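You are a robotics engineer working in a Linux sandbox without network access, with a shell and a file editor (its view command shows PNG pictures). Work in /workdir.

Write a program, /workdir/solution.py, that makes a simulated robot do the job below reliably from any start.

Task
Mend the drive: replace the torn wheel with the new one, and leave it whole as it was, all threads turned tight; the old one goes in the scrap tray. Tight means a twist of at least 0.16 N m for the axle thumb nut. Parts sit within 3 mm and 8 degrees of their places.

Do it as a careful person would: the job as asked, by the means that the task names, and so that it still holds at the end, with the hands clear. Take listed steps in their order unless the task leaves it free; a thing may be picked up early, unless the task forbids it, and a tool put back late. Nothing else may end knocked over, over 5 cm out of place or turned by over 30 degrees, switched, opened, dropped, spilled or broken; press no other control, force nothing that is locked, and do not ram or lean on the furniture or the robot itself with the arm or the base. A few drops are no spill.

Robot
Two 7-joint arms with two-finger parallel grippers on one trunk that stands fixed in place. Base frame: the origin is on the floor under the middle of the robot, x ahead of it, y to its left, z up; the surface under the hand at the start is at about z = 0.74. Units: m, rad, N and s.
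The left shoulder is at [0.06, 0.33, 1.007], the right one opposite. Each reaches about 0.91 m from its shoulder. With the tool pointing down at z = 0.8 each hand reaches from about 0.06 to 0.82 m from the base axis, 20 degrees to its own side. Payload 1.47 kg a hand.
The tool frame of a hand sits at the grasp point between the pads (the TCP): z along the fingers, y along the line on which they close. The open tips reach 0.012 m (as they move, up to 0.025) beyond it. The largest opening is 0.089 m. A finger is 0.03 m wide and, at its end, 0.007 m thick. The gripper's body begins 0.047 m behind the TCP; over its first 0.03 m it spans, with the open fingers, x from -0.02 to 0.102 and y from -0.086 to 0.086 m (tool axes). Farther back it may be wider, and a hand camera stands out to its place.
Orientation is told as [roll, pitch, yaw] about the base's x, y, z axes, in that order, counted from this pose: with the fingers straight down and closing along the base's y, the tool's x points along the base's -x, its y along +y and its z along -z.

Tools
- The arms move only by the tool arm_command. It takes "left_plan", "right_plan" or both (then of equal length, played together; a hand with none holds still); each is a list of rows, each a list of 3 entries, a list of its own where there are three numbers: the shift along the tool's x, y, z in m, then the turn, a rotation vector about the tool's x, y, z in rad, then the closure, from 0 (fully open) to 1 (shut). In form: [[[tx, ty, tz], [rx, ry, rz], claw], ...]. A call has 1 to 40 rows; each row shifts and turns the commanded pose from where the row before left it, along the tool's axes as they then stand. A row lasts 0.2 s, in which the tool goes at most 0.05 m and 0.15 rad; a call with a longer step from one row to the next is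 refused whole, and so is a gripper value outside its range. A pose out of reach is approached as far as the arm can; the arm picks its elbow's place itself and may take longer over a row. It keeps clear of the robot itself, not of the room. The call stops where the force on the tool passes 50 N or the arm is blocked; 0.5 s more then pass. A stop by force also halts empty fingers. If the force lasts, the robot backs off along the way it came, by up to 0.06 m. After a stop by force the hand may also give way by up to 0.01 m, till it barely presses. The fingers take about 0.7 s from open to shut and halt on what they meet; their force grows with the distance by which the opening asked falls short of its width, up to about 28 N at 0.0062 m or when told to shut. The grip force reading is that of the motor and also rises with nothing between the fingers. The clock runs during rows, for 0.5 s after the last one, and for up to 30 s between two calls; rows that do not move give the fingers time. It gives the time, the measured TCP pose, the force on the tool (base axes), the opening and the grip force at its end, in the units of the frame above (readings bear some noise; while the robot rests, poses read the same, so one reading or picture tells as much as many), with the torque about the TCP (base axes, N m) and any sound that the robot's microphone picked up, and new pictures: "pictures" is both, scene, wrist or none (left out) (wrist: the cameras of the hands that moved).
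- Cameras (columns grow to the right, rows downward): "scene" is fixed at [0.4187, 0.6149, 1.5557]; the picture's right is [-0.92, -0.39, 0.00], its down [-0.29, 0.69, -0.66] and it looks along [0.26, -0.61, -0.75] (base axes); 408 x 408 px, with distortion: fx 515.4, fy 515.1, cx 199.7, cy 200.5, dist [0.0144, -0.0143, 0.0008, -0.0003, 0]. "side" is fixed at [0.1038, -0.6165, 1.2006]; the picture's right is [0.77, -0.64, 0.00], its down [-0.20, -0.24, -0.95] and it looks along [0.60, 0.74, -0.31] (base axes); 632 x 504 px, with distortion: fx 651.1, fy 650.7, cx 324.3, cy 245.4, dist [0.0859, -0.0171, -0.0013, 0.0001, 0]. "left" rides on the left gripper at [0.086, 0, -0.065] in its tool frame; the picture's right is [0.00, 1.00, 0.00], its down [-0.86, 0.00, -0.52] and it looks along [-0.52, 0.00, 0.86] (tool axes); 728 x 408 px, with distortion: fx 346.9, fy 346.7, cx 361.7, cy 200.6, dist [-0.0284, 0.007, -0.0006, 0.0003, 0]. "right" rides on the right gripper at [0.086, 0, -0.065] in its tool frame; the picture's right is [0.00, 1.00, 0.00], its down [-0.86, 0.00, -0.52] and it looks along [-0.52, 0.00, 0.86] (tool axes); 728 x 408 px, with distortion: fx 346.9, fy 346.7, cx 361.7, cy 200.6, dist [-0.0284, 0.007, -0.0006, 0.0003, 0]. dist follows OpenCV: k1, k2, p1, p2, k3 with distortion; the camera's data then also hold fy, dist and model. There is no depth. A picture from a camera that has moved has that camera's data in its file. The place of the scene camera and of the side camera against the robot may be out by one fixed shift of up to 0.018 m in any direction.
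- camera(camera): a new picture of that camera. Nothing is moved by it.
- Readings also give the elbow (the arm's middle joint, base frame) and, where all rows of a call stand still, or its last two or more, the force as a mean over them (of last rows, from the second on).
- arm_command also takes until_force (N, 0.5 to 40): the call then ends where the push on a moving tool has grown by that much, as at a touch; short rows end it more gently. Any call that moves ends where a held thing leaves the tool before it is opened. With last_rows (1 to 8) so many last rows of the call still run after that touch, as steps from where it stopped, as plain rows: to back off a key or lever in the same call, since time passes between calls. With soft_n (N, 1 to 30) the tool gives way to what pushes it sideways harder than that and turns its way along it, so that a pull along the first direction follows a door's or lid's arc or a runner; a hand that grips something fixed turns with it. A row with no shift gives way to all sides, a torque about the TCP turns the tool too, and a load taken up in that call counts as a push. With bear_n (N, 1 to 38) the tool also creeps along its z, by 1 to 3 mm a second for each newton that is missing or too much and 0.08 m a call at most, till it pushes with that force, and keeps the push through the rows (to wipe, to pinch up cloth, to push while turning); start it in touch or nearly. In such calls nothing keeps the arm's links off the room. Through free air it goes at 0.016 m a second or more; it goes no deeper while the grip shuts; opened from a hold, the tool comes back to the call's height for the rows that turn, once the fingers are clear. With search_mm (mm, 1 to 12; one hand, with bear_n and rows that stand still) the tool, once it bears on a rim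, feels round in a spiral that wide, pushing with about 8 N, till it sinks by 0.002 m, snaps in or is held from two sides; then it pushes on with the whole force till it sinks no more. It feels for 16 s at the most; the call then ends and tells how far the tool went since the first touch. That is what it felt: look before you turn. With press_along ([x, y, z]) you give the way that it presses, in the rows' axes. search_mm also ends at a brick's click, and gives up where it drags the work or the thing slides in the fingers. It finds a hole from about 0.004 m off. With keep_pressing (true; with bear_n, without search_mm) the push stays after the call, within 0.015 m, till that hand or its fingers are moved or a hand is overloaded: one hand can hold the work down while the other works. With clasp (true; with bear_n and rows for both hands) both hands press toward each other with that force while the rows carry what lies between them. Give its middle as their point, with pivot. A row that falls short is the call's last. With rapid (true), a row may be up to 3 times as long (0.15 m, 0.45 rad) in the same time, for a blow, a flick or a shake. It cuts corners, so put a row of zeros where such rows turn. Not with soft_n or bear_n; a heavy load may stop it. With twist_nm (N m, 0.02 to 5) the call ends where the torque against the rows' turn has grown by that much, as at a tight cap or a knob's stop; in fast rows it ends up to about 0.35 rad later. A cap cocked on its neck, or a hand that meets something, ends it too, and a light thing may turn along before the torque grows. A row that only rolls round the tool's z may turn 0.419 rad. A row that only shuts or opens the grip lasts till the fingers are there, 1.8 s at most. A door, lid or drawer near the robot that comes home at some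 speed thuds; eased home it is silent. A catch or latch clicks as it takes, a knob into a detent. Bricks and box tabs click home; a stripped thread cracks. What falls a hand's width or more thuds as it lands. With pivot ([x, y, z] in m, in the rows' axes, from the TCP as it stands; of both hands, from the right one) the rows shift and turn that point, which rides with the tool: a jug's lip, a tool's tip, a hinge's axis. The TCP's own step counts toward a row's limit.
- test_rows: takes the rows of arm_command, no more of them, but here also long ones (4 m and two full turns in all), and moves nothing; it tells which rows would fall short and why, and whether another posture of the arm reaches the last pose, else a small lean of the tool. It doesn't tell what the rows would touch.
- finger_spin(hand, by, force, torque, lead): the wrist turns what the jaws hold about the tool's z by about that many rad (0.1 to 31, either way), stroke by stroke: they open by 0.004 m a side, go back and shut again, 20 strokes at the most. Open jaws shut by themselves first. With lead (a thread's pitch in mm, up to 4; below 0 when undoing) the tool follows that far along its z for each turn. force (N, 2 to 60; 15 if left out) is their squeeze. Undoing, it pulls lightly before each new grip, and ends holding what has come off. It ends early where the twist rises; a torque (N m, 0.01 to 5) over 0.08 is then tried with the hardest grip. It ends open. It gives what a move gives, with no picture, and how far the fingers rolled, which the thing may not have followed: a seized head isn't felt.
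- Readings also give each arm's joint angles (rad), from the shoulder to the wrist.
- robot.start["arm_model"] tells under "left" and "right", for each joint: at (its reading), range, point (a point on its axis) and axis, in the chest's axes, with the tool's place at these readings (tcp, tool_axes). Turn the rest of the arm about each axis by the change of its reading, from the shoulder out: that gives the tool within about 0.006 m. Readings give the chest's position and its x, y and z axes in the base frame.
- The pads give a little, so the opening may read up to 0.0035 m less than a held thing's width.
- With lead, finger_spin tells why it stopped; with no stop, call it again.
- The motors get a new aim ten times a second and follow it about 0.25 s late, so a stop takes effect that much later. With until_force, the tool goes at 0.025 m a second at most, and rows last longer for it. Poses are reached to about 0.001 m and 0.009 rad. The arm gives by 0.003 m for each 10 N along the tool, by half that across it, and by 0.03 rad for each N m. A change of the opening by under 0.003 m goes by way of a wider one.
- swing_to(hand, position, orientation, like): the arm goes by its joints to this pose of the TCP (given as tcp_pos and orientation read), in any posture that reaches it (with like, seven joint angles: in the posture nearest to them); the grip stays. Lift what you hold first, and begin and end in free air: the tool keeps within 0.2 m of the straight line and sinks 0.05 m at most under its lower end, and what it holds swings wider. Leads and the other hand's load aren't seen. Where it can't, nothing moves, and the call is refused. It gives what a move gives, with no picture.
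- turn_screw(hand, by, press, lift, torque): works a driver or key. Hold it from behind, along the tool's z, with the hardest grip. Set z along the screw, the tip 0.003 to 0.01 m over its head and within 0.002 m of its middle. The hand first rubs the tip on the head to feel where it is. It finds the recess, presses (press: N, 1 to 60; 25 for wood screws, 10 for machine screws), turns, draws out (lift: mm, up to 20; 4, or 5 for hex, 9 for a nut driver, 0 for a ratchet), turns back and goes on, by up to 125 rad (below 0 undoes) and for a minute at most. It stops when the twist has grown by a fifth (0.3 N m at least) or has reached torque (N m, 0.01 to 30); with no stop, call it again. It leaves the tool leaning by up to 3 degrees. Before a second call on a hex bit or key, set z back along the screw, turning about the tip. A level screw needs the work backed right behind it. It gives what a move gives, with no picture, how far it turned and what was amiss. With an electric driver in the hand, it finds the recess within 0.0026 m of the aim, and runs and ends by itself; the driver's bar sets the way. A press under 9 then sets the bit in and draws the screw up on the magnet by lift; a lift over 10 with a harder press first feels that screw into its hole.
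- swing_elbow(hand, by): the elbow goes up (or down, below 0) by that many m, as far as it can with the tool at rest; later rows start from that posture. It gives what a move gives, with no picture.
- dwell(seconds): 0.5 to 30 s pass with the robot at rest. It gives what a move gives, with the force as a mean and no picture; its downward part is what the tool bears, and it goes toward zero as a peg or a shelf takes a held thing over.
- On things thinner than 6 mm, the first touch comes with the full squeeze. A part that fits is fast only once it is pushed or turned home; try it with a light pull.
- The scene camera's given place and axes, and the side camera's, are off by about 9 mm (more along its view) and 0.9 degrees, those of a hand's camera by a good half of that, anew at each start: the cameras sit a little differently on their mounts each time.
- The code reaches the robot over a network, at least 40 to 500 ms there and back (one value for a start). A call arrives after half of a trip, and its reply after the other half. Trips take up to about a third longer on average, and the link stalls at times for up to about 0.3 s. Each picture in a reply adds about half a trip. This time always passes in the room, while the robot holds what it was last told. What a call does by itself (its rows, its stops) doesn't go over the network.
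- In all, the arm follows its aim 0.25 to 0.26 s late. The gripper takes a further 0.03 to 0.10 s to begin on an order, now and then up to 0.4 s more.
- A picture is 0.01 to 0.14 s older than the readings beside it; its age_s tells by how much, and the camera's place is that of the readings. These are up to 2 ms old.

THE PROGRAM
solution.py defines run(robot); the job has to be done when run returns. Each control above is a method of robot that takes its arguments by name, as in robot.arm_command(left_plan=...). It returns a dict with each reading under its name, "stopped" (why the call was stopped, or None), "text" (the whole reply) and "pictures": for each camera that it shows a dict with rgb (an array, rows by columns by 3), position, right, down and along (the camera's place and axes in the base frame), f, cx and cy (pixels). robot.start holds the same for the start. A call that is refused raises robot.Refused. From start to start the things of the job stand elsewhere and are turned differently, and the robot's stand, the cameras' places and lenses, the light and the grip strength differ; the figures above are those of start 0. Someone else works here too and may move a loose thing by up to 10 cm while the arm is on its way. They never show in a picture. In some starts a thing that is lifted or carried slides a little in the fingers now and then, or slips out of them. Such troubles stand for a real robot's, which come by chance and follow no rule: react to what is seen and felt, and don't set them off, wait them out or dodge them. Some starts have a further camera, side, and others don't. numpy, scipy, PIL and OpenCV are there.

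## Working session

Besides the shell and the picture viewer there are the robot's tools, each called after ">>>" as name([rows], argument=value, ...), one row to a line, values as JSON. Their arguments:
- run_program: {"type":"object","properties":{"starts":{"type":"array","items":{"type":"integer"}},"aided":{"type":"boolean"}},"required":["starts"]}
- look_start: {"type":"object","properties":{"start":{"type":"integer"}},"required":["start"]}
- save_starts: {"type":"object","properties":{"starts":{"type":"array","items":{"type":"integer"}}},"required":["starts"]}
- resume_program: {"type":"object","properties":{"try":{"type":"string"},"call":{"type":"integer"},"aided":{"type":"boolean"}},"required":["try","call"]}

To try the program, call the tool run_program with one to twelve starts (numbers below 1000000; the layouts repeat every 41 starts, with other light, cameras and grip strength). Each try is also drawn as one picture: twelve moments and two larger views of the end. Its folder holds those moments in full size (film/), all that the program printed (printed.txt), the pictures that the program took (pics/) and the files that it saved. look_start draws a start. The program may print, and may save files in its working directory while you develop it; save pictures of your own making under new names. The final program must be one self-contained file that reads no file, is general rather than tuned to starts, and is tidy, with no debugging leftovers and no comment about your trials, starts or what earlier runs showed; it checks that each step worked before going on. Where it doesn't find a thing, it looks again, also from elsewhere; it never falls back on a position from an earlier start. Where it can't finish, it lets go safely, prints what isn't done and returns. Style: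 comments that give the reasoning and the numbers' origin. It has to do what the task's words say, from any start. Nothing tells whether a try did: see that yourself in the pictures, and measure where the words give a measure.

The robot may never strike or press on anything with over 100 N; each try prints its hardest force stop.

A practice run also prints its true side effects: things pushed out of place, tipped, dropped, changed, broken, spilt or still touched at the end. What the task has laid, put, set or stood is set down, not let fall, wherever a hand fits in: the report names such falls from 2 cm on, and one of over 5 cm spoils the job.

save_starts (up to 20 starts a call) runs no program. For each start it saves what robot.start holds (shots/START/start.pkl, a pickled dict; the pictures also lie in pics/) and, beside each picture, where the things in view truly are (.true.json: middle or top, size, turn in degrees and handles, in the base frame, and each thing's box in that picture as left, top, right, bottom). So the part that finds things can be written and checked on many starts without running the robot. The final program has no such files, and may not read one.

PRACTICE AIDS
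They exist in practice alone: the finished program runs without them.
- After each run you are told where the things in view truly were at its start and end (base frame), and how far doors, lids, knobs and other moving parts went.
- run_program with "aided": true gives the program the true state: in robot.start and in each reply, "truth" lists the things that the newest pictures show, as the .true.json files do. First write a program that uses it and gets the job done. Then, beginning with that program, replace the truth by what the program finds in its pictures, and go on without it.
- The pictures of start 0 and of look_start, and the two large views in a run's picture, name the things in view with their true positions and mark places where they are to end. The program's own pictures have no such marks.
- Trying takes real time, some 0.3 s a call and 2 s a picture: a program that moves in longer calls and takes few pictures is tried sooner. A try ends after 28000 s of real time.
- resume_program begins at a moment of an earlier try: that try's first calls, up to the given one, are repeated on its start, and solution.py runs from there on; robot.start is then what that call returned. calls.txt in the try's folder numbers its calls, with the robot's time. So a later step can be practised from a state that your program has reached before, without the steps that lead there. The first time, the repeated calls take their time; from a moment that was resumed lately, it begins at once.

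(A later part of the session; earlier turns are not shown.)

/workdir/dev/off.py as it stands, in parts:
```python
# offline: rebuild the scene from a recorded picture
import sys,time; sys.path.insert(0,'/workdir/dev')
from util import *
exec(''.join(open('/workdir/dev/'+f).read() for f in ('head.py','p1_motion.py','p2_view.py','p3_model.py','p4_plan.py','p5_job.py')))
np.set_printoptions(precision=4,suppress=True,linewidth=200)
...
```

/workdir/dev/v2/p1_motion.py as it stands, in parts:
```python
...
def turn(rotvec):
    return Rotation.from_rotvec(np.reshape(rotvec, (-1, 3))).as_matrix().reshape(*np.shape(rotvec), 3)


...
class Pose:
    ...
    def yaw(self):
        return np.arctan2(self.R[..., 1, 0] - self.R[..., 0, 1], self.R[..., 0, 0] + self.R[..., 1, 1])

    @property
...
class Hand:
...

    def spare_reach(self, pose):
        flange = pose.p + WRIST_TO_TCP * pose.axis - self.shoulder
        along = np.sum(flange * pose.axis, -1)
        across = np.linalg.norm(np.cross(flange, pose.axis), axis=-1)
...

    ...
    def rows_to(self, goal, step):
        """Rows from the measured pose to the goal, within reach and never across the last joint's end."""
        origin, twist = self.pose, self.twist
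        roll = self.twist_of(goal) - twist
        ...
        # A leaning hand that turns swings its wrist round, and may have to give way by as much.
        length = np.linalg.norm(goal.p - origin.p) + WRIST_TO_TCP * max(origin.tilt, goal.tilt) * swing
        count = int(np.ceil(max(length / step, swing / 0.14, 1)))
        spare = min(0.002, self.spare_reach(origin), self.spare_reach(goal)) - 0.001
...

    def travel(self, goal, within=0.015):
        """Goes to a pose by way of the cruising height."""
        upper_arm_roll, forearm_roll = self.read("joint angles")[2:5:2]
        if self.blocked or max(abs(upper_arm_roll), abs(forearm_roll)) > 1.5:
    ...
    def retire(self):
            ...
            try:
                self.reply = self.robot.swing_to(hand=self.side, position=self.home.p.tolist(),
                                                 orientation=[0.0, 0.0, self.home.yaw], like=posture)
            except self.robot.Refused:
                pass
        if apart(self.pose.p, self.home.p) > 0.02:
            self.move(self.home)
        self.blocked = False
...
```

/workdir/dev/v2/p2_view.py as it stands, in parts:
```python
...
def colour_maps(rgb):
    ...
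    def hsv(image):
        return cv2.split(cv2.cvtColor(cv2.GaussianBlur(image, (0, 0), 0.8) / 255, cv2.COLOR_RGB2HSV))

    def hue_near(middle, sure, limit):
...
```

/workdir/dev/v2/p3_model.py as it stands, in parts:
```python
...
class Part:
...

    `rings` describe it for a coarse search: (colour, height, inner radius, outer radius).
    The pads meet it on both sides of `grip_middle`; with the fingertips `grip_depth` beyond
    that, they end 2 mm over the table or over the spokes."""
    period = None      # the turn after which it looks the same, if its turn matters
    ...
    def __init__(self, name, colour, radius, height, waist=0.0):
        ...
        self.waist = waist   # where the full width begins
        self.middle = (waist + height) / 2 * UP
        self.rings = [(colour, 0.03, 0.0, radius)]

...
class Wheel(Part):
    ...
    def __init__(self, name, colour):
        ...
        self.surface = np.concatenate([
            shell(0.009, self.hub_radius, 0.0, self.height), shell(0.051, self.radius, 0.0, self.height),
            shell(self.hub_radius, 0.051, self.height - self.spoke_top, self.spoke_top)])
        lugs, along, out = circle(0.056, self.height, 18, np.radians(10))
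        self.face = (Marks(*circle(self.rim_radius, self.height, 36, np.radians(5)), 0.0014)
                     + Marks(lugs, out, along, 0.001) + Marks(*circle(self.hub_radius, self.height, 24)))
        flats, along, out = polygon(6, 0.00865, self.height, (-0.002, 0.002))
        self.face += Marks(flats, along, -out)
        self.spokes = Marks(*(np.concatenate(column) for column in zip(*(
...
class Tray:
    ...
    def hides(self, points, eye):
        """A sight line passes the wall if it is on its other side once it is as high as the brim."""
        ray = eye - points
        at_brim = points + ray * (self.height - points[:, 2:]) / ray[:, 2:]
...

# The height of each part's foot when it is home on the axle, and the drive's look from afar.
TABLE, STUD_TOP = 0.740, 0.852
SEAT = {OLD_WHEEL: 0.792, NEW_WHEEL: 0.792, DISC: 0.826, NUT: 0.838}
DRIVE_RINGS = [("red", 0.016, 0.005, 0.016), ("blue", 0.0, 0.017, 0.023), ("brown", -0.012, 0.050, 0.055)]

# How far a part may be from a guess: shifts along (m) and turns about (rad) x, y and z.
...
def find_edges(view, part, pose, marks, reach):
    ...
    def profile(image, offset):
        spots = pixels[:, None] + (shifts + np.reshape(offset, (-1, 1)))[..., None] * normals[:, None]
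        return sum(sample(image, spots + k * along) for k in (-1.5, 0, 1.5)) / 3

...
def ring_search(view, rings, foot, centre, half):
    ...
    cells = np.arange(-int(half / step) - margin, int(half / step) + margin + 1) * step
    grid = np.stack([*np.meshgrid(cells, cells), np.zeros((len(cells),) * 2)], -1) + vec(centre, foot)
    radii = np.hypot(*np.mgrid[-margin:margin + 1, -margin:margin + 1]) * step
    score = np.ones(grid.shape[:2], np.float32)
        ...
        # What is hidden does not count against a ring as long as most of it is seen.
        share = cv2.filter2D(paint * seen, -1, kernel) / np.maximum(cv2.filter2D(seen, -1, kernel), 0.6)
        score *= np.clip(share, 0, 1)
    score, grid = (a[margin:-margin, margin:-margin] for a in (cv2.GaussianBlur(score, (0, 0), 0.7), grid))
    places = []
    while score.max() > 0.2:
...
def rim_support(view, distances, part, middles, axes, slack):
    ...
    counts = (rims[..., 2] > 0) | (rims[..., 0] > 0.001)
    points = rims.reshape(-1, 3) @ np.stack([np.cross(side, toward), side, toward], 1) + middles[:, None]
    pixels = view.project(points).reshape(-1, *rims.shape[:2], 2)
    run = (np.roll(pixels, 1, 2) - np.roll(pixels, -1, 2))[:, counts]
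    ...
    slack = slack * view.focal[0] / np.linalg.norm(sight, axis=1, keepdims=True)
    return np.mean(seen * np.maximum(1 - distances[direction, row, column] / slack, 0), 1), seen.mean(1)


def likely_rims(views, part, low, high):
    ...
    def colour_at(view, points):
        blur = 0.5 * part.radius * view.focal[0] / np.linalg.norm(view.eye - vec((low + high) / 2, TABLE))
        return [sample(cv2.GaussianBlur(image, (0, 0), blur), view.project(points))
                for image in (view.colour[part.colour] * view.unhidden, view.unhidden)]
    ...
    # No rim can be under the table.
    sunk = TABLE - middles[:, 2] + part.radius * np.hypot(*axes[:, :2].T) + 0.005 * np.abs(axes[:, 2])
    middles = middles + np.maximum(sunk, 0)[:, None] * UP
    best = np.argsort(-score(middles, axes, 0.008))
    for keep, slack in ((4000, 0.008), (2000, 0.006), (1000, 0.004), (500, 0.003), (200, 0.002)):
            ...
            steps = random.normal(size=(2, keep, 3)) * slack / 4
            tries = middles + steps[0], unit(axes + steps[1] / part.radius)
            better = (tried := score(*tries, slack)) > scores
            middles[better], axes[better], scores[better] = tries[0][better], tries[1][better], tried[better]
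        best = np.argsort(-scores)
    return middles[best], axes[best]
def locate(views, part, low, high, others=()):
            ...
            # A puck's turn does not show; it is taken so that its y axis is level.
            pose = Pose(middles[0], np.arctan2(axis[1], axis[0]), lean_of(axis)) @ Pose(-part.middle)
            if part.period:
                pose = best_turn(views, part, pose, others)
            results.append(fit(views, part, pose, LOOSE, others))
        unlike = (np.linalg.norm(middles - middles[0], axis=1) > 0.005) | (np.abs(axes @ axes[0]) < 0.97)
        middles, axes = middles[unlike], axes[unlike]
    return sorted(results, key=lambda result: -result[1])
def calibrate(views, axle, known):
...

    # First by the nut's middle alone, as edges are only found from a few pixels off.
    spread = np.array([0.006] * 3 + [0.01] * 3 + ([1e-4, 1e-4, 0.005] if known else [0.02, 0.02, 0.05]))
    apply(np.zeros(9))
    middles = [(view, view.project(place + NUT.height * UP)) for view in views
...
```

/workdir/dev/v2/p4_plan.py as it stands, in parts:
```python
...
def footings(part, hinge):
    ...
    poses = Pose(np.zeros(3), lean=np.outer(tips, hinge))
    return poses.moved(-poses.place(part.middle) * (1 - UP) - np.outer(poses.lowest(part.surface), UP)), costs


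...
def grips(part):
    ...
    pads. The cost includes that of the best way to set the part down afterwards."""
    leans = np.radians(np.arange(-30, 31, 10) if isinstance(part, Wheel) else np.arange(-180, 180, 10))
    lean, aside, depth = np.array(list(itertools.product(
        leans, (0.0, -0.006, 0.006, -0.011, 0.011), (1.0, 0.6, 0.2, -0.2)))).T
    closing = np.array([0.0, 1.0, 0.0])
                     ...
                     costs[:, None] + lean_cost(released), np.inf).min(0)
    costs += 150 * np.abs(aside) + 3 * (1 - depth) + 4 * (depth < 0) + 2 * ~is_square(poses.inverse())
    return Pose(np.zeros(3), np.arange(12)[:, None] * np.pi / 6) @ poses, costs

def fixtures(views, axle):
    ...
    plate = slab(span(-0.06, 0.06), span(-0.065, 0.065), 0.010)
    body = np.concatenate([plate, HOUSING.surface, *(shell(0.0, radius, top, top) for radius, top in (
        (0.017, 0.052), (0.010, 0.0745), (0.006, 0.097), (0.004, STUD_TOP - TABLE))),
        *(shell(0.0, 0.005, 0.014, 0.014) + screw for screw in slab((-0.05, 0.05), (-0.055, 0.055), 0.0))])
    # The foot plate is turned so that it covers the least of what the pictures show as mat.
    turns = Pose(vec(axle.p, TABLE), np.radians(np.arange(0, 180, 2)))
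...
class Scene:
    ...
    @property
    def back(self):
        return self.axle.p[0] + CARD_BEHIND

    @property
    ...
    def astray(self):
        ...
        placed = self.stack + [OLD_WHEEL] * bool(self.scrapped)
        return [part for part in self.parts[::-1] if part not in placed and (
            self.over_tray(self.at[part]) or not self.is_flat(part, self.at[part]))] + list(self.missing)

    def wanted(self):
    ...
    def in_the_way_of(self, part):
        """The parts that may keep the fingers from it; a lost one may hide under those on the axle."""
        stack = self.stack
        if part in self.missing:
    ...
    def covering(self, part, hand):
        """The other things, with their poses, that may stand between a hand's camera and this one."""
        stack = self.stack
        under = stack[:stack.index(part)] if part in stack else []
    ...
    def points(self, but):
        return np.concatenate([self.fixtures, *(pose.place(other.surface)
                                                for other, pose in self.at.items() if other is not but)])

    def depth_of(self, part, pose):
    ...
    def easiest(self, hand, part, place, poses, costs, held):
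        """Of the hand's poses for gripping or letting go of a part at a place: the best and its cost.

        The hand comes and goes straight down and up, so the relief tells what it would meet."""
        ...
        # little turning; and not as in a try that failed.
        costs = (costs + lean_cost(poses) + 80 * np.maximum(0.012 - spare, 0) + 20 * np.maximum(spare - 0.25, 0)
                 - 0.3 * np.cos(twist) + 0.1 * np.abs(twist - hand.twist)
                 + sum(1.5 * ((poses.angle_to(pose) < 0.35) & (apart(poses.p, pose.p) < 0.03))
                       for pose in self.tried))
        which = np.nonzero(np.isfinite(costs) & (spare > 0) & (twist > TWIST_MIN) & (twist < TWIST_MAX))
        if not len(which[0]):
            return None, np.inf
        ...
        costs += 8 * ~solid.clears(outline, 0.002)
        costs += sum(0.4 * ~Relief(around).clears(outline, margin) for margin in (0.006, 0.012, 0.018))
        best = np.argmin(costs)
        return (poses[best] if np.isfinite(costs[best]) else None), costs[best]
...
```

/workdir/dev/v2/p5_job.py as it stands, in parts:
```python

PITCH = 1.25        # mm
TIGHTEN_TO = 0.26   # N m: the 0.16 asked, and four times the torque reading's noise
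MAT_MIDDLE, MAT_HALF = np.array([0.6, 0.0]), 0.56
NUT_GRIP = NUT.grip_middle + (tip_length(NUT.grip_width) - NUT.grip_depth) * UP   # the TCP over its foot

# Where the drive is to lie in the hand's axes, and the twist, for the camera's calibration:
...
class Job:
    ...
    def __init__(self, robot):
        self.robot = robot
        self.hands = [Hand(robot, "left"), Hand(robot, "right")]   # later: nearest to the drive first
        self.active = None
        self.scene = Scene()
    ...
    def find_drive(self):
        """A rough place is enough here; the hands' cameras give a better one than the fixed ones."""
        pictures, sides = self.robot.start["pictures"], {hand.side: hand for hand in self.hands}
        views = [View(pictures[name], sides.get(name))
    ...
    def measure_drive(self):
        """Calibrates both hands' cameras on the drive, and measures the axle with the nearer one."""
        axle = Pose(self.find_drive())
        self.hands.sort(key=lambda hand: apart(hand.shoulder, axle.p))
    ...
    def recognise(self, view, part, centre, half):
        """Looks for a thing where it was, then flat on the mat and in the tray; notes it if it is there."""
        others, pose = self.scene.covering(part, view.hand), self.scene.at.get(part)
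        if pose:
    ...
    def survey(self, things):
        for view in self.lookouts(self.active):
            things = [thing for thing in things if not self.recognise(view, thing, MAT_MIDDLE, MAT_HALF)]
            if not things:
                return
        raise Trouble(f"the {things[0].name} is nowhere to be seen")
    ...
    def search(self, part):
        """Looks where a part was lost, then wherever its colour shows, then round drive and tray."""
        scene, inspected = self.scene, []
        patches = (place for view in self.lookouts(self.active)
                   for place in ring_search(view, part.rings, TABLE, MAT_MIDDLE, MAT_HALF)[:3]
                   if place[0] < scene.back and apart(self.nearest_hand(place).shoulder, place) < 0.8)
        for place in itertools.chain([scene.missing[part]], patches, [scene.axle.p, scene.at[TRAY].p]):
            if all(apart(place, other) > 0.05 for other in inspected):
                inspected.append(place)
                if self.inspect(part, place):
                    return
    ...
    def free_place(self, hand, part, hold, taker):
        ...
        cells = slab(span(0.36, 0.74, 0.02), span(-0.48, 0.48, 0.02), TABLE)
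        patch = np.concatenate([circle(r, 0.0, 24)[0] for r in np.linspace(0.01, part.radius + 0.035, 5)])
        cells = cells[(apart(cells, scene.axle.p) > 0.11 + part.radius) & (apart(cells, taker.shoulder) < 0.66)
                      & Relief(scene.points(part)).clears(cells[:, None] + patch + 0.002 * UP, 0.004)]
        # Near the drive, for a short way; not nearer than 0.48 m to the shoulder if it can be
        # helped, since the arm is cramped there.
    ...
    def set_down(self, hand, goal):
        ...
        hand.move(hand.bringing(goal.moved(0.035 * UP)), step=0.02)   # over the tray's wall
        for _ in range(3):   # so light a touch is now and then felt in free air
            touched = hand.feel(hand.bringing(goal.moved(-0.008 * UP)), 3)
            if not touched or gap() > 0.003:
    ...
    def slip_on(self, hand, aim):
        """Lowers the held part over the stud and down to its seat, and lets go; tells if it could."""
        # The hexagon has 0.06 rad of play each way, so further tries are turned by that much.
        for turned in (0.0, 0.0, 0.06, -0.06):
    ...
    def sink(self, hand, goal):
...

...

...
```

```bash
cd /workdir/dev; cat > head.py <<'EOF'
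"""Replaces the drive's torn wheel with the new one.

The nut is spun off, and nut and disc wait on the mat. The torn wheel goes in the scrap tray,
the new wheel and the disc go on the axle, and the nut is spun on and turned tight.

All places are measured with the hands' cameras, which are first calibrated on the drive itself:
a model of each thing is fitted to the edges in the pictures. Each step is chosen from how things
lie at that moment, so a part that slips or is moved is looked for and taken up again, and set
the right way up if need be.

Units are m, rad and N. The sizes of the things were measured in close pictures and by touch.
"""
import functools
import itertools

import cv2
import numpy as np
from scipy.optimize import least_squares
from scipy.spatial.transform import Rotation
EOF
cat > /tmp/e.py <<'EOF'
import sys; sys.path.insert(0,'/workdir/dev')
from ed import sub
sub('p1_motion.py',
('''    return Rotation.from_rotvec(np.reshape(rotvec, (-1, 3))).as_matrix().reshape(*np.shape(rotvec), 3)
''','''    matrices = Rotation.from_rotvec(np.reshape(rotvec, (-1, 3))).as_matrix()
    return matrices.reshape(*np.shape(rotvec), 3)
'''),
('''        return np.arctan2(self.R[..., 1, 0] - self.R[..., 0, 1], self.R[..., 0, 0] + self.R[..., 1, 1])
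''','''        R = self.R
        return np.arctan2(R[..., 1, 0] - R[..., 0, 1], R[..., 0, 0] + R[..., 1, 1])
'''),
('''        """Rows from the measured pose to the goal, within reach and never across the last joint's end."""
''','''        """Rows from the measured pose to the goal, in reach and never across the last joint's end.

        A row shifts by `step` and turns by 0.14 rad at most, just under the robot's limit."""
'''),
('''        length = np.linalg.norm(goal.p - origin.p) + WRIST_TO_TCP * max(origin.tilt, goal.tilt) * swing
''','''        length = (np.linalg.norm(goal.p - origin.p)
                  + WRIST_TO_TCP * max(origin.tilt, goal.tilt) * swing)
'''),
('''                self.reply = self.robot.swing_to(hand=self.side, position=self.home.p.tolist(),
                                                 orientation=[0.0, 0.0, self.home.yaw], like=posture)
            except self.robot.Refused:
                pass
''','''                self.reply = self.robot.swing_to(
                    hand=self.side, position=self.home.p.tolist(),
                    orientation=[0.0, 0.0, self.home.yaw], like=posture)
            except self.robot.Refused:
                pass   # the arm is merely less handy then
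'''),
('''    def spare_reach(self, pose):
''','''    def spare_reach(self, pose):
        """How much farther the arm could stretch than this pose asks."""
'''),
('''    def travel(self, goal, within=0.015):
        """Goes to a pose by way of the cruising height."""
''','''    def travel(self, goal, within=0.015):
        """Goes to a pose by way of the cruising height, once the arm's posture is in order."""
'''))
sub('p2_view.py',
('''        return cv2.split(cv2.cvtColor(cv2.GaussianBlur(image, (0, 0), 0.8) / 255, cv2.COLOR_RGB2HSV))
''','''        smooth = cv2.GaussianBlur(image, (0, 0), 0.8) / 255
        return cv2.split(cv2.cvtColor(smooth, cv2.COLOR_RGB2HSV))
'''))
sub('p3_model.py',
('''            shell(0.009, self.hub_radius, 0.0, self.height), shell(0.051, self.radius, 0.0, self.height),
''','''            shell(0.009, self.hub_radius, 0.0, self.height),
            shell(0.051, self.radius, 0.0, self.height),
'''),
('''        self.face = (Marks(*circle(self.rim_radius, self.height, 36, np.radians(5)), 0.0014)
                     + Marks(lugs, out, along, 0.001) + Marks(*circle(self.hub_radius, self.height, 24)))
''','''        self.face = (Marks(*circle(self.rim_radius, self.height, 36, np.radians(5)), 0.0014)
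                     + Marks(lugs, out, along, 0.001)
                     + Marks(*circle(self.hub_radius, self.height, 24)))
'''),
('''        """A sight line passes the wall if it is on its other side once it is as high as the brim."""
''','''        """A sight line has met the wall if it is on its other side at the height of the brim."""
'''),
('''# The height of each part's foot when it is home on the axle, and the drive's look from afar.
TABLE, STUD_TOP = 0.740, 0.852
SEAT = {OLD_WHEEL: 0.792, NEW_WHEEL: 0.792, DISC: 0.826, NUT: 0.838}
DRIVE_RINGS = [("red", 0.016, 0.005, 0.016), ("blue", 0.0, 0.017, 0.023), ("brown", -0.012, 0.050, 0.055)]
''','''# The heights of the mat, of the axle's threaded end, and of each part's foot when it is home.
TABLE, STUD_TOP = 0.740, 0.852
SEAT = {OLD_WHEEL: 0.792, NEW_WHEEL: 0.792, DISC: 0.826, NUT: 0.838}
# The untouched drive from afar: the tops of nut, disc and rim, counted from the nut's foot.
DRIVE_RINGS = [("red", 0.016, 0.005, 0.016), ("blue", 0.0, 0.017, 0.023),
               ("brown", -0.012, 0.050, 0.055)]
'''),
('''        spots = pixels[:, None] + (shifts + np.reshape(offset, (-1, 1)))[..., None] * normals[:, None]
''','''        offsets = shifts + np.reshape(offset, (-1, 1))
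        spots = pixels[:, None] + offsets[..., None] * normals[:, None]
'''),
('''    grid = np.stack([*np.meshgrid(cells, cells), np.zeros((len(cells),) * 2)], -1) + vec(centre, foot)
''','''    xs, ys = np.meshgrid(cells, cells)
    grid = np.dstack([xs, ys, np.zeros_like(xs)]) + vec(centre, foot)
'''),
('''        share = cv2.filter2D(paint * seen, -1, kernel) / np.maximum(cv2.filter2D(seen, -1, kernel), 0.6)
        score *= np.clip(share, 0, 1)
    score, grid = (a[margin:-margin, margin:-margin] for a in (cv2.GaussianBlur(score, (0, 0), 0.7), grid))
''','''        in_sight = np.maximum(cv2.filter2D(seen, -1, kernel), 0.6)
        score *= np.clip(cv2.filter2D(paint * seen, -1, kernel) / in_sight, 0, 1)
    inside = np.s_[margin:-margin, margin:-margin]
    score, grid = cv2.GaussianBlur(score, (0, 0), 0.7)[inside], grid[inside]
'''),
('''    points = rims.reshape(-1, 3) @ np.stack([np.cross(side, toward), side, toward], 1) + middles[:, None]
''','''    frames = np.stack([np.cross(side, toward), side, toward], 1)
    points = rims.reshape(-1, 3) @ frames + middles[:, None]
'''),
('''    return np.mean(seen * np.maximum(1 - distances[direction, row, column] / slack, 0), 1), seen.mean(1)
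''','''    nearness = np.maximum(1 - distances[direction, row, column] / slack, 0)
    return np.mean(seen * nearness, 1), seen.mean(1)
'''),
('''        blur = 0.5 * part.radius * view.focal[0] / np.linalg.norm(view.eye - vec((low + high) / 2, TABLE))
''','''        distance = np.linalg.norm(view.eye - vec((low + high) / 2, TABLE))
        blur = 0.5 * part.radius * view.focal[0] / distance
'''),
('''    sunk = TABLE - middles[:, 2] + part.radius * np.hypot(*axes[:, :2].T) + 0.005 * np.abs(axes[:, 2])
    middles = middles + np.maximum(sunk, 0)[:, None] * UP
''','''    lowest = TABLE + part.radius * np.hypot(*axes[:, :2].T) + 0.005 * np.abs(axes[:, 2])
    middles[:, 2] = np.maximum(middles[:, 2], lowest)
'''),
('''            tries = middles + steps[0], unit(axes + steps[1] / part.radius)
            better = (tried := score(*tries, slack)) > scores
            middles[better], axes[better], scores[better] = tries[0][better], tries[1][better], tried[better]
''','''            shifted, tilted = middles + steps[0], unit(axes + steps[1] / part.radius)
            new_scores = score(shifted, tilted, slack)
            better = new_scores > scores
            middles[better], axes[better] = shifted[better], tilted[better]
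            scores[better] = new_scores[better]
'''),
('''            pose = Pose(middles[0], np.arctan2(axis[1], axis[0]), lean_of(axis)) @ Pose(-part.middle)
''','''            middle = Pose(middles[0], np.arctan2(axis[1], axis[0]), lean_of(axis))
            pose = middle @ Pose(-part.middle)
'''),
('''        unlike = (np.linalg.norm(middles - middles[0], axis=1) > 0.005) | (np.abs(axes @ axes[0]) < 0.97)
''','''        unlike = ((np.linalg.norm(middles - middles[0], axis=1) > 0.005)
                  | (np.abs(axes @ axes[0]) < 0.97))
'''),
('''    # First by the nut's middle alone, as edges are only found from a few pixels off.
    spread = np.array([0.006] * 3 + [0.01] * 3 + ([1e-4, 1e-4, 0.005] if known else [0.02, 0.02, 0.05]))
''','''    # A hand's camera is off by about 5 mm and half a degree, the drive's rough place by 20 mm.
    spread = np.array([0.006] * 3 + [0.01] * 3
                      + ([1e-4, 1e-4, 0.005] if known else [0.02, 0.02, 0.05]))
    # First by the nut's middle alone, as edges are only found from a few pixels off.
'''),
('''        self.middle = (waist + height) / 2 * UP
''','''        self.middle = (waist + height) / 2 * UP   # of the part that has the full width
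'''),
('''    `rings` describe it for a coarse search: (colour, height, inner radius, outer radius).
''','''    `rings` describe it for a coarse search: (colour, height, inner radius, outer radius).
    `rims` are the radii of the circles that its faces show, `surface` is points all over it.
'''))
sub('p4_plan.py',
('''    return poses.moved(-poses.place(part.middle) * (1 - UP) - np.outer(poses.lowest(part.surface), UP)), costs
''','''    poses = poses.moved(-poses.place(part.middle) * (1 - UP))
    return poses.moved(-np.outer(poses.lowest(part.surface), UP)), costs
'''),
('''    leans = np.radians(np.arange(-30, 31, 10) if isinstance(part, Wheel) else np.arange(-180, 180, 10))
    lean, aside, depth = np.array(list(itertools.product(
        leans, (0.0''','''    leans = np.arange(-30, 31, 10) if isinstance(part, Wheel) else np.arange(-180, 180, 10)
    lean, aside, depth = np.array(list(itertools.product(
        np.radians(leans), (0.0'''),
('''    costs += 150 * np.abs(aside) + 3 * (1 - depth) + 4 * (depth < 0) + 2 * ~is_square(poses.inverse())
''','''    # The weights only set an order: a deep, central and square grip first, the shallowest last.
    costs += 150 * np.abs(aside) + 3 * (1 - depth) + 4 * (depth < 0)
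    costs += 2 * ~is_square(poses.inverse())
'''),
('''    body = np.concatenate([plate, HOUSING.surface, *(shell(0.0, radius, top, top) for radius, top in (
        (0.017, 0.052), (0.010, 0.0745), (0.006, 0.097), (0.004, STUD_TOP - TABLE))),
        *(shell(0.0, 0.005, 0.014, 0.014) + screw for screw in slab((-0.05, 0.05), (-0.055, 0.055), 0.0))])
''','''    screws = [shell(0.0, 0.005, 0.014, 0.014) + place
              for place in slab((-0.05, 0.05), (-0.055, 0.055), 0.0)]
    # The axle's steps by radius and height: shoulder, hexagon, round step and stud.
    steps = [shell(0.0, radius, top, top) for radius, top in (
        (0.017, 0.052), (0.010, 0.0745), (0.006, 0.097), (0.004, STUD_TOP - TABLE))]
    body = np.concatenate([plate, HOUSING.surface, *screws, *steps])
'''),
('''        return [part for part in self.parts[::-1] if part not in placed and (
            self.over_tray(self.at[part]) or not self.is_flat(part, self.at[part]))] + list(self.missing)
''','''        misplaced = [part for part in self.parts[::-1] if part not in placed
                     and (self.over_tray(self.at[part]) or not self.is_flat(part, self.at[part]))]
        return misplaced + list(self.missing)
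'''),
('''        """The parts that may keep the fingers from it; a lost one may hide under those on the axle."""
''','''        """The parts that may keep the fingers from it; those on the axle may hide a lost one."""
'''),
('''        """The other things, with their poses, that may stand between a hand's camera and this one."""
''','''        """The other things, with their poses, that may hide this one from a hand's camera."""
'''),
('''        return np.concatenate([self.fixtures, *(pose.place(other.surface)
                                                for other, pose in self.at.items() if other is not but)])
''','''        loose = [pose.place(other.surface) for other, pose in self.at.items() if other is not but]
        return np.concatenate([self.fixtures, *loose])
'''),
('''        """Of the hand's poses for gripping or letting go of a part at a place: the best and its cost.
''','''        """The best of the hand's poses for gripping or letting go of a part there, and its cost.
'''),
('''        costs = (costs + lean_cost(poses) + 80 * np.maximum(0.012 - spare, 0) + 20 * np.maximum(spare - 0.25, 0)
''','''        costs = (costs + lean_cost(poses)
                 + 80 * np.maximum(0.012 - spare, 0) + 20 * np.maximum(spare - 0.25, 0)
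'''),
('''        which = np.nonzero(np.isfinite(costs) & (spare > 0) & (twist > TWIST_MIN) & (twist < TWIST_MAX))
''','''        reachable = (spare > 0) & (twist > TWIST_MIN) & (twist < TWIST_MAX)
        which = np.nonzero(np.isfinite(costs) & reachable)
'''),
('''        costs += sum(0.4 * ~Relief(around).clears(outline, margin) for margin in (0.006, 0.012, 0.018))
''','''        for margin in (0.006, 0.012, 0.018):
            costs += 0.4 * ~Relief(around).clears(outline, margin)
'''),
('''    def back(self):
''','''    def back(self):
        """The x up to which the mat is free of the card."""
'''))
sub('p5_job.py',
('''PITCH = 1.25        # mm
''','''PITCH = 1.25        # mm, the usual pitch of an 8 mm stud
'''),
('''MAT_MIDDLE, MAT_HALF = np.array([0.6, 0.0]), 0.56
NUT_GRIP = NUT.grip_middle + (tip_length(NUT.grip_width) - NUT.grip_depth) * UP   # the TCP over its foot
''','''MAT_MIDDLE, MAT_HALF = np.array([0.6, 0.0]), 0.56   # a square that holds all that is in reach
# Where the TCP stands over the nut's foot when it has the nut in a plain grip.
NUT_GRIP = NUT.grip_middle + (tip_length(NUT.grip_width) - NUT.grip_depth) * UP
'''),
('''        self.hands = [Hand(robot, "left"), Hand(robot, "right")]   # later: nearest to the drive first
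''','''        # Once the drive is found, the hand that is nearer to it comes first.
        self.hands = [Hand(robot, "left"), Hand(robot, "right")]
'''),
('''        """A rough place is enough here; the hands' cameras give a better one than the fixed ones."""
''','''        """A rough place is enough; the hands' cameras give a better one than the fixed ones."""
'''),
('''        """Calibrates both hands' cameras on the drive, and measures the axle with the nearer one."""
''','''        """Calibrates both hands' cameras on the drive; the nearer one also measures the axle."""
'''),
('''        """Looks for a thing where it was, then flat on the mat and in the tray; notes it if it is there."""
''','''        """Looks for a thing where it was, then flat on the mat and in the tray, and notes it."""
'''),
('''            things = [thing for thing in things if not self.recognise(view, thing, MAT_MIDDLE, MAT_HALF)]
''','''            things = [thing for thing in things
                      if not self.recognise(view, thing, MAT_MIDDLE, MAT_HALF)]
'''),
('''        """Looks where a part was lost, then wherever its colour shows, then round drive and tray."""
''','''        """Looks where a part was lost, wherever its colour shows, and round drive and tray."""
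'''),
('''                   if place[0] < scene.back and apart(self.nearest_hand(place).shoulder, place) < 0.8)
        for place in itertools.chain([scene.missing[part]], patches, [scene.axle.p, scene.at[TRAY].p]):
''','''                   if place[0] < scene.back
                   and apart(self.nearest_hand(place).shoulder, place) < 0.8)
        hideouts = [scene.axle.p, scene.at[TRAY].p]
        for place in itertools.chain([scene.missing[part]], patches, hideouts):
'''),
('''        patch = np.concatenate([circle(r, 0.0, 24)[0] for r in np.linspace(0.01, part.radius + 0.035, 5)])
        cells = cells[(apart(cells, scene.axle.p) > 0.11 + part.radius) & (apart(cells, taker.shoulder) < 0.66)
                      & Relief(scene.points(part)).clears(cells[:, None] + patch + 0.002 * UP, 0.004)]
''','''        # The open fingers need 0.035 m all round, and the hand's body 0.11 m from the axle.
        patch = np.concatenate([circle(radius, 0.0, 24)[0]
                                for radius in np.linspace(0.01, part.radius + 0.035, 5)])
        bare = Relief(scene.points(part)).clears(cells[:, None] + patch + 0.002 * UP, 0.004)
        cells = cells[bare & (apart(cells, scene.axle.p) > 0.11 + part.radius)
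                      & (apart(cells, taker.shoulder) < 0.66)]
'''),
('''        for _ in range(3):   # so light a touch is now and then felt in free air
''','''        for _ in range(3):   # a stop at so small a force need not be a touch
'''),
('''        """Lowers the held part over the stud and down to its seat, and lets go; tells if it could."""
''','''        """Lowers the held part over the stud to its seat and lets go; tells whether it could."""
'''),
('''        for height in np.linspace(STUD_TOP - 0.004, seat - 0.003, 2 + int((STUD_TOP - seat) / 0.02)):
''','''        stages = 2 + int((STUD_TOP - seat) / 0.02)   # each takes out the drift of the one before
        for height in np.linspace(STUD_TOP - 0.004, seat - 0.003, stages):
'''),
('''        """About seven turns, of which a call makes three; it ends holding the nut once it is off."""
''','''        """About seven turns, of which a call makes three; the last call ends holding the nut."""
'''),
('''        """Tight is what the wrist feels as the twist asked for while the nut is seen on the disc."""
''','''        """It is tight when the wrist feels the twist asked for and the nut is seen on the disc."""
'''),
('''            raise Trouble(f"the {wanted[0].name} "
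                          + ("cannot be got at" if wanted[0] in scene.at else "is nowhere to be seen"))
''','''            why = "cannot be got at" if wanted[0] in scene.at else "is nowhere to be seen"
            raise Trouble(f"the {wanted[0].name} {why}")
'''),
('''        print(f"Bringing the {part.name} to the "
              + ("axle." if scene.over_axle(place) else "tray." if scene.over_tray(place) else "mat."))
''','''        where = "axle" if scene.over_axle(place) else "tray" if scene.over_tray(place) else "mat"
        print(f"Bringing the {part.name} to the {where}.")
'''),
('''        elif unseen := [thing for thing in (NEW_WHEEL, TRAY) if thing not in scene.at
                        and thing is not hand.part and (thing is TRAY or thing not in scene.missing)]:
''','''        elif unseen := [thing for thing in (NEW_WHEEL, TRAY)
                        if thing not in scene.at and thing is not hand.part
                        and (thing is TRAY or thing not in scene.missing)]:
'''),
('''            elif self.tight:
                return False
            else:
                self.tighten()
''','''            elif not self.tight:
                self.tighten()
            else:
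                self.review()
                return False
'''),
('''    def step(self):
''','''    def review(self):
        """A last look at the torn wheel, since someone else works here too."""
        place = self.scene.at[OLD_WHEEL].p
        hand = self.use(self.nearest_hand(place))
        self.look_down(hand, OLD_WHEEL, hand.posed(place, 1.0).yaw, 0.015)

    def step(self):
'''),
('''        """Sets down what is still held, on the mat or else on what is under it; takes the hands away."""
''','''        """Sets down what is still held, on the mat or else right there; takes the hands away."""
'''),
('''    undone = job.undone()
    print("Not done: " + "; ".join(undone) + "." if undone else "The drive is mended and its nut is tight.")
''','''    if undone := job.undone():
        print(f"Not done: {'; '.join(undone)}.")
    else:
        print("The drive is mended and its nut is tight, and the torn wheel is in the scrap tray.")
'''))
EOF
python3 /tmp/e.py; ./build.sh; awk 'length>100 {print FNR": "$0}' ../solution.py; sed -n 18,26p ../solution.py; timeout 100 python3 t13.py | head -3; python3 t24.py | head -2; python3 - <<'EOF'
from off import *
run='018_start45'; j=job_at(run,118); s=j.scene
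views=[V(D(run,n)) for n in (112,114,116,118)]
r=locate(views,NUT,np.array([.5,-.2]),np.array([.75,.1]),s.covering(NUT,j.hands[0])); print(r[0][0].p,r[0][1],s.is_supported(NUT,r[0][0])); s.note(NUT,r[0][0]); print(j.choose_hand(NUT))
print(spot(V(D(run,83)),DISC,TABLE,np.array([.6,-.26]),.14).p)
EOF
```

```text
1758 ../solution.py
from scipy.optimize import least_squares
from scipy.spatial.transform import Rotation
UP = np.array([0.0, 0.0, 1.0])
TOOL_DOWN = np.diag([-1.0, 1.0, -1.0])   # the tool's axes at orientation [0, 0, 0]

# The arm, from robot.start["arm_model"]: upper arm 0.298 m and forearm 0.351 m, of which 2 mm
# stay unused so that the elbow is never quite straight; the last axis stands 0.076 m out from
# the wrist, and the TCP lies 0.247 m along it.
WRIST_REACH, WRIST_OFFSET, WRIST_TO_TCP = 0.647, 0.076, 0.247
0 l: nut/l-0.2>m dis/l-0.2>m tor/l0.2>T new/r0.0>A dis/l-0.2>A nut/l0.1>A 7s
1 r: nut/r0.1>m dis/r-0.1>m tor/r0.5>T new/r-0.2>A dis/r-0.2>A nut/r0.3>A 6s
2 l: nut/l0.1>m dis/l-0.1>m tor/l0.5>T new/l-0.1>A dis/l-0.1>A nut/l-0.2>A 6s
019_start49 76 [ 0.5398 -0.0907  0.8273] r 0.028 tilt 26 overhung False supported True
[14.1 14.3 17.8 15.  21.1 17.4 18.1 14.3 17.8 15.  14.8 14.1]
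[ 0.6503 -0.0477  0.7571] 0.8037799596786499 True
(<off.Hand object at 0x7f3ffab334d0>, <off.Pose object at 0x7f3fe344d070>)
[ 0.6056 -0.2637  0.74  ]Traceback (most recent call last):
  File "/workdir/dev/t13.py", line 37, in <module>
    print(o,'%.0fs'%(time.time()-t0),flush=True)
    ~~~~~^^^^^^^^^^^^^^^^^^^^^^^^^^^^^^^^^^^^^^^
BrokenPipeError: [Errno 32] Broken pipe
Exception ignored on flushing sys.stdout:
BrokenPipeError: [Errno 32] Broken pipe
Traceback (most recent call last):
  File "/workdir/dev/t24.py", line 11, in <module>
    print(np.round(out,1),flush=True)
    ~~~~~^^^^^^^^^^^^^^^^^^^^^^^^^^^^
BrokenPipeError: [Errno 32] Broken pipe
Exception ignored on flushing sys.stdout:
BrokenPipeError: [Errno 32] Broken pipe
```

```bash
cd /workdir; ls; ls dev; tail -5 dev/head.py; cat dev/build.sh; wc -l solution.py dev/*.py; ls runs 2>/dev/null | tail
```

```text
dev
pics
runs
shots
solution.py
start0
tmp
build.sh
d1.py
d2.py
d3.py
d4.py
d5.py
devtail.py
drops.py
e1.py
e2.py
e3.py
e4.py
e5.py
e6.py
e7.py
e8.py
e9.py
ed.py
head.py
inject.py
lg.sh
lib.py
off.py
p1_motion.py
p2_view.py
p3_model.py
p3_model_old.py
p4_job_old.py
p4_plan.py
p5_job.py
plan1.py
plan2.py
plan3.py
pm.py
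pv.py
rec.py
rt1.py
summ.py
t1.py
t10.py
t11.py
t12.py
t13.py
t2.py
t20.py
t21.py
t22.py
t23.py
t24.py
t3.py
t4.py
t5.py
t6.py
t7.py
t8.py
t9.py
util.py
v1
v2

import cv2
import numpy as np
from scipy.optimize import least_squares
from scipy.spatial.transform import Rotation
#!/bin/sh
# build.sh [extra files appended, e.g. devtail.py]
cd /workdir/dev
cat head.py p1_motion.py p2_view.py p3_model.py p4_plan.py p5_job.py "$@" > ../solution.py
python3 -c "import ast;ast.parse(open('/workdir/solution.py').read())" && wc -l ../solution.py
  1758 solution.py
    14 dev/d1.py
    20 dev/d2.py
    12 dev/d3.py
     6 dev/d4.py
    13 dev/d5.py
    70 dev/devtail.py
    12 dev/drops.py
    18 dev/e1.py
    24 dev/e2.py
    61 dev/e3.py
    60 dev/e4.py
    18 dev/e5.py
    55 dev/e6.py
    28 dev/e7.py
    50 dev/e8.py
    24 dev/e9.py
     7 dev/ed.py
    19 dev/head.py
    23 dev/inject.py
    57 dev/lib.py
    30 dev/off.py
   301 dev/p1_motion.py
   107 dev/p2_view.py
   504 dev/p3_model.py
   116 dev/p3_model_old.py
   518 dev/p4_job_old.py
   328 dev/p4_plan.py
   499 dev/p5_job.py
     2 dev/plan1.py
     2 dev/plan2.py
     2 dev/plan3.py
    17 dev/pm.py
     9 dev/pv.py
    26 dev/rec.py
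    18 dev/rt1.py
    18 dev/summ.py
    29 dev/t1.py
    28 dev/t10.py
    21 dev/t11.py
    19 dev/t12.py
    37 dev/t13.py
    41 dev/t2.py
    33 dev/t20.py
    34 dev/t21.py
    18 dev/t22.py
    27 dev/t23.py
    11 dev/t24.py
    24 dev/t3.py
    15 dev/t4.py
    13 dev/t5.py
     6 dev/t6.py
    20 dev/t7.py
    16 dev/t8.py
     9 dev/t9.py
    18 dev/util.py
  5265 total
020_start64
020_start65
020_start66
020_start67
020_start68
020_start69
020_start70
020_start91
020_start93
021_start93
```

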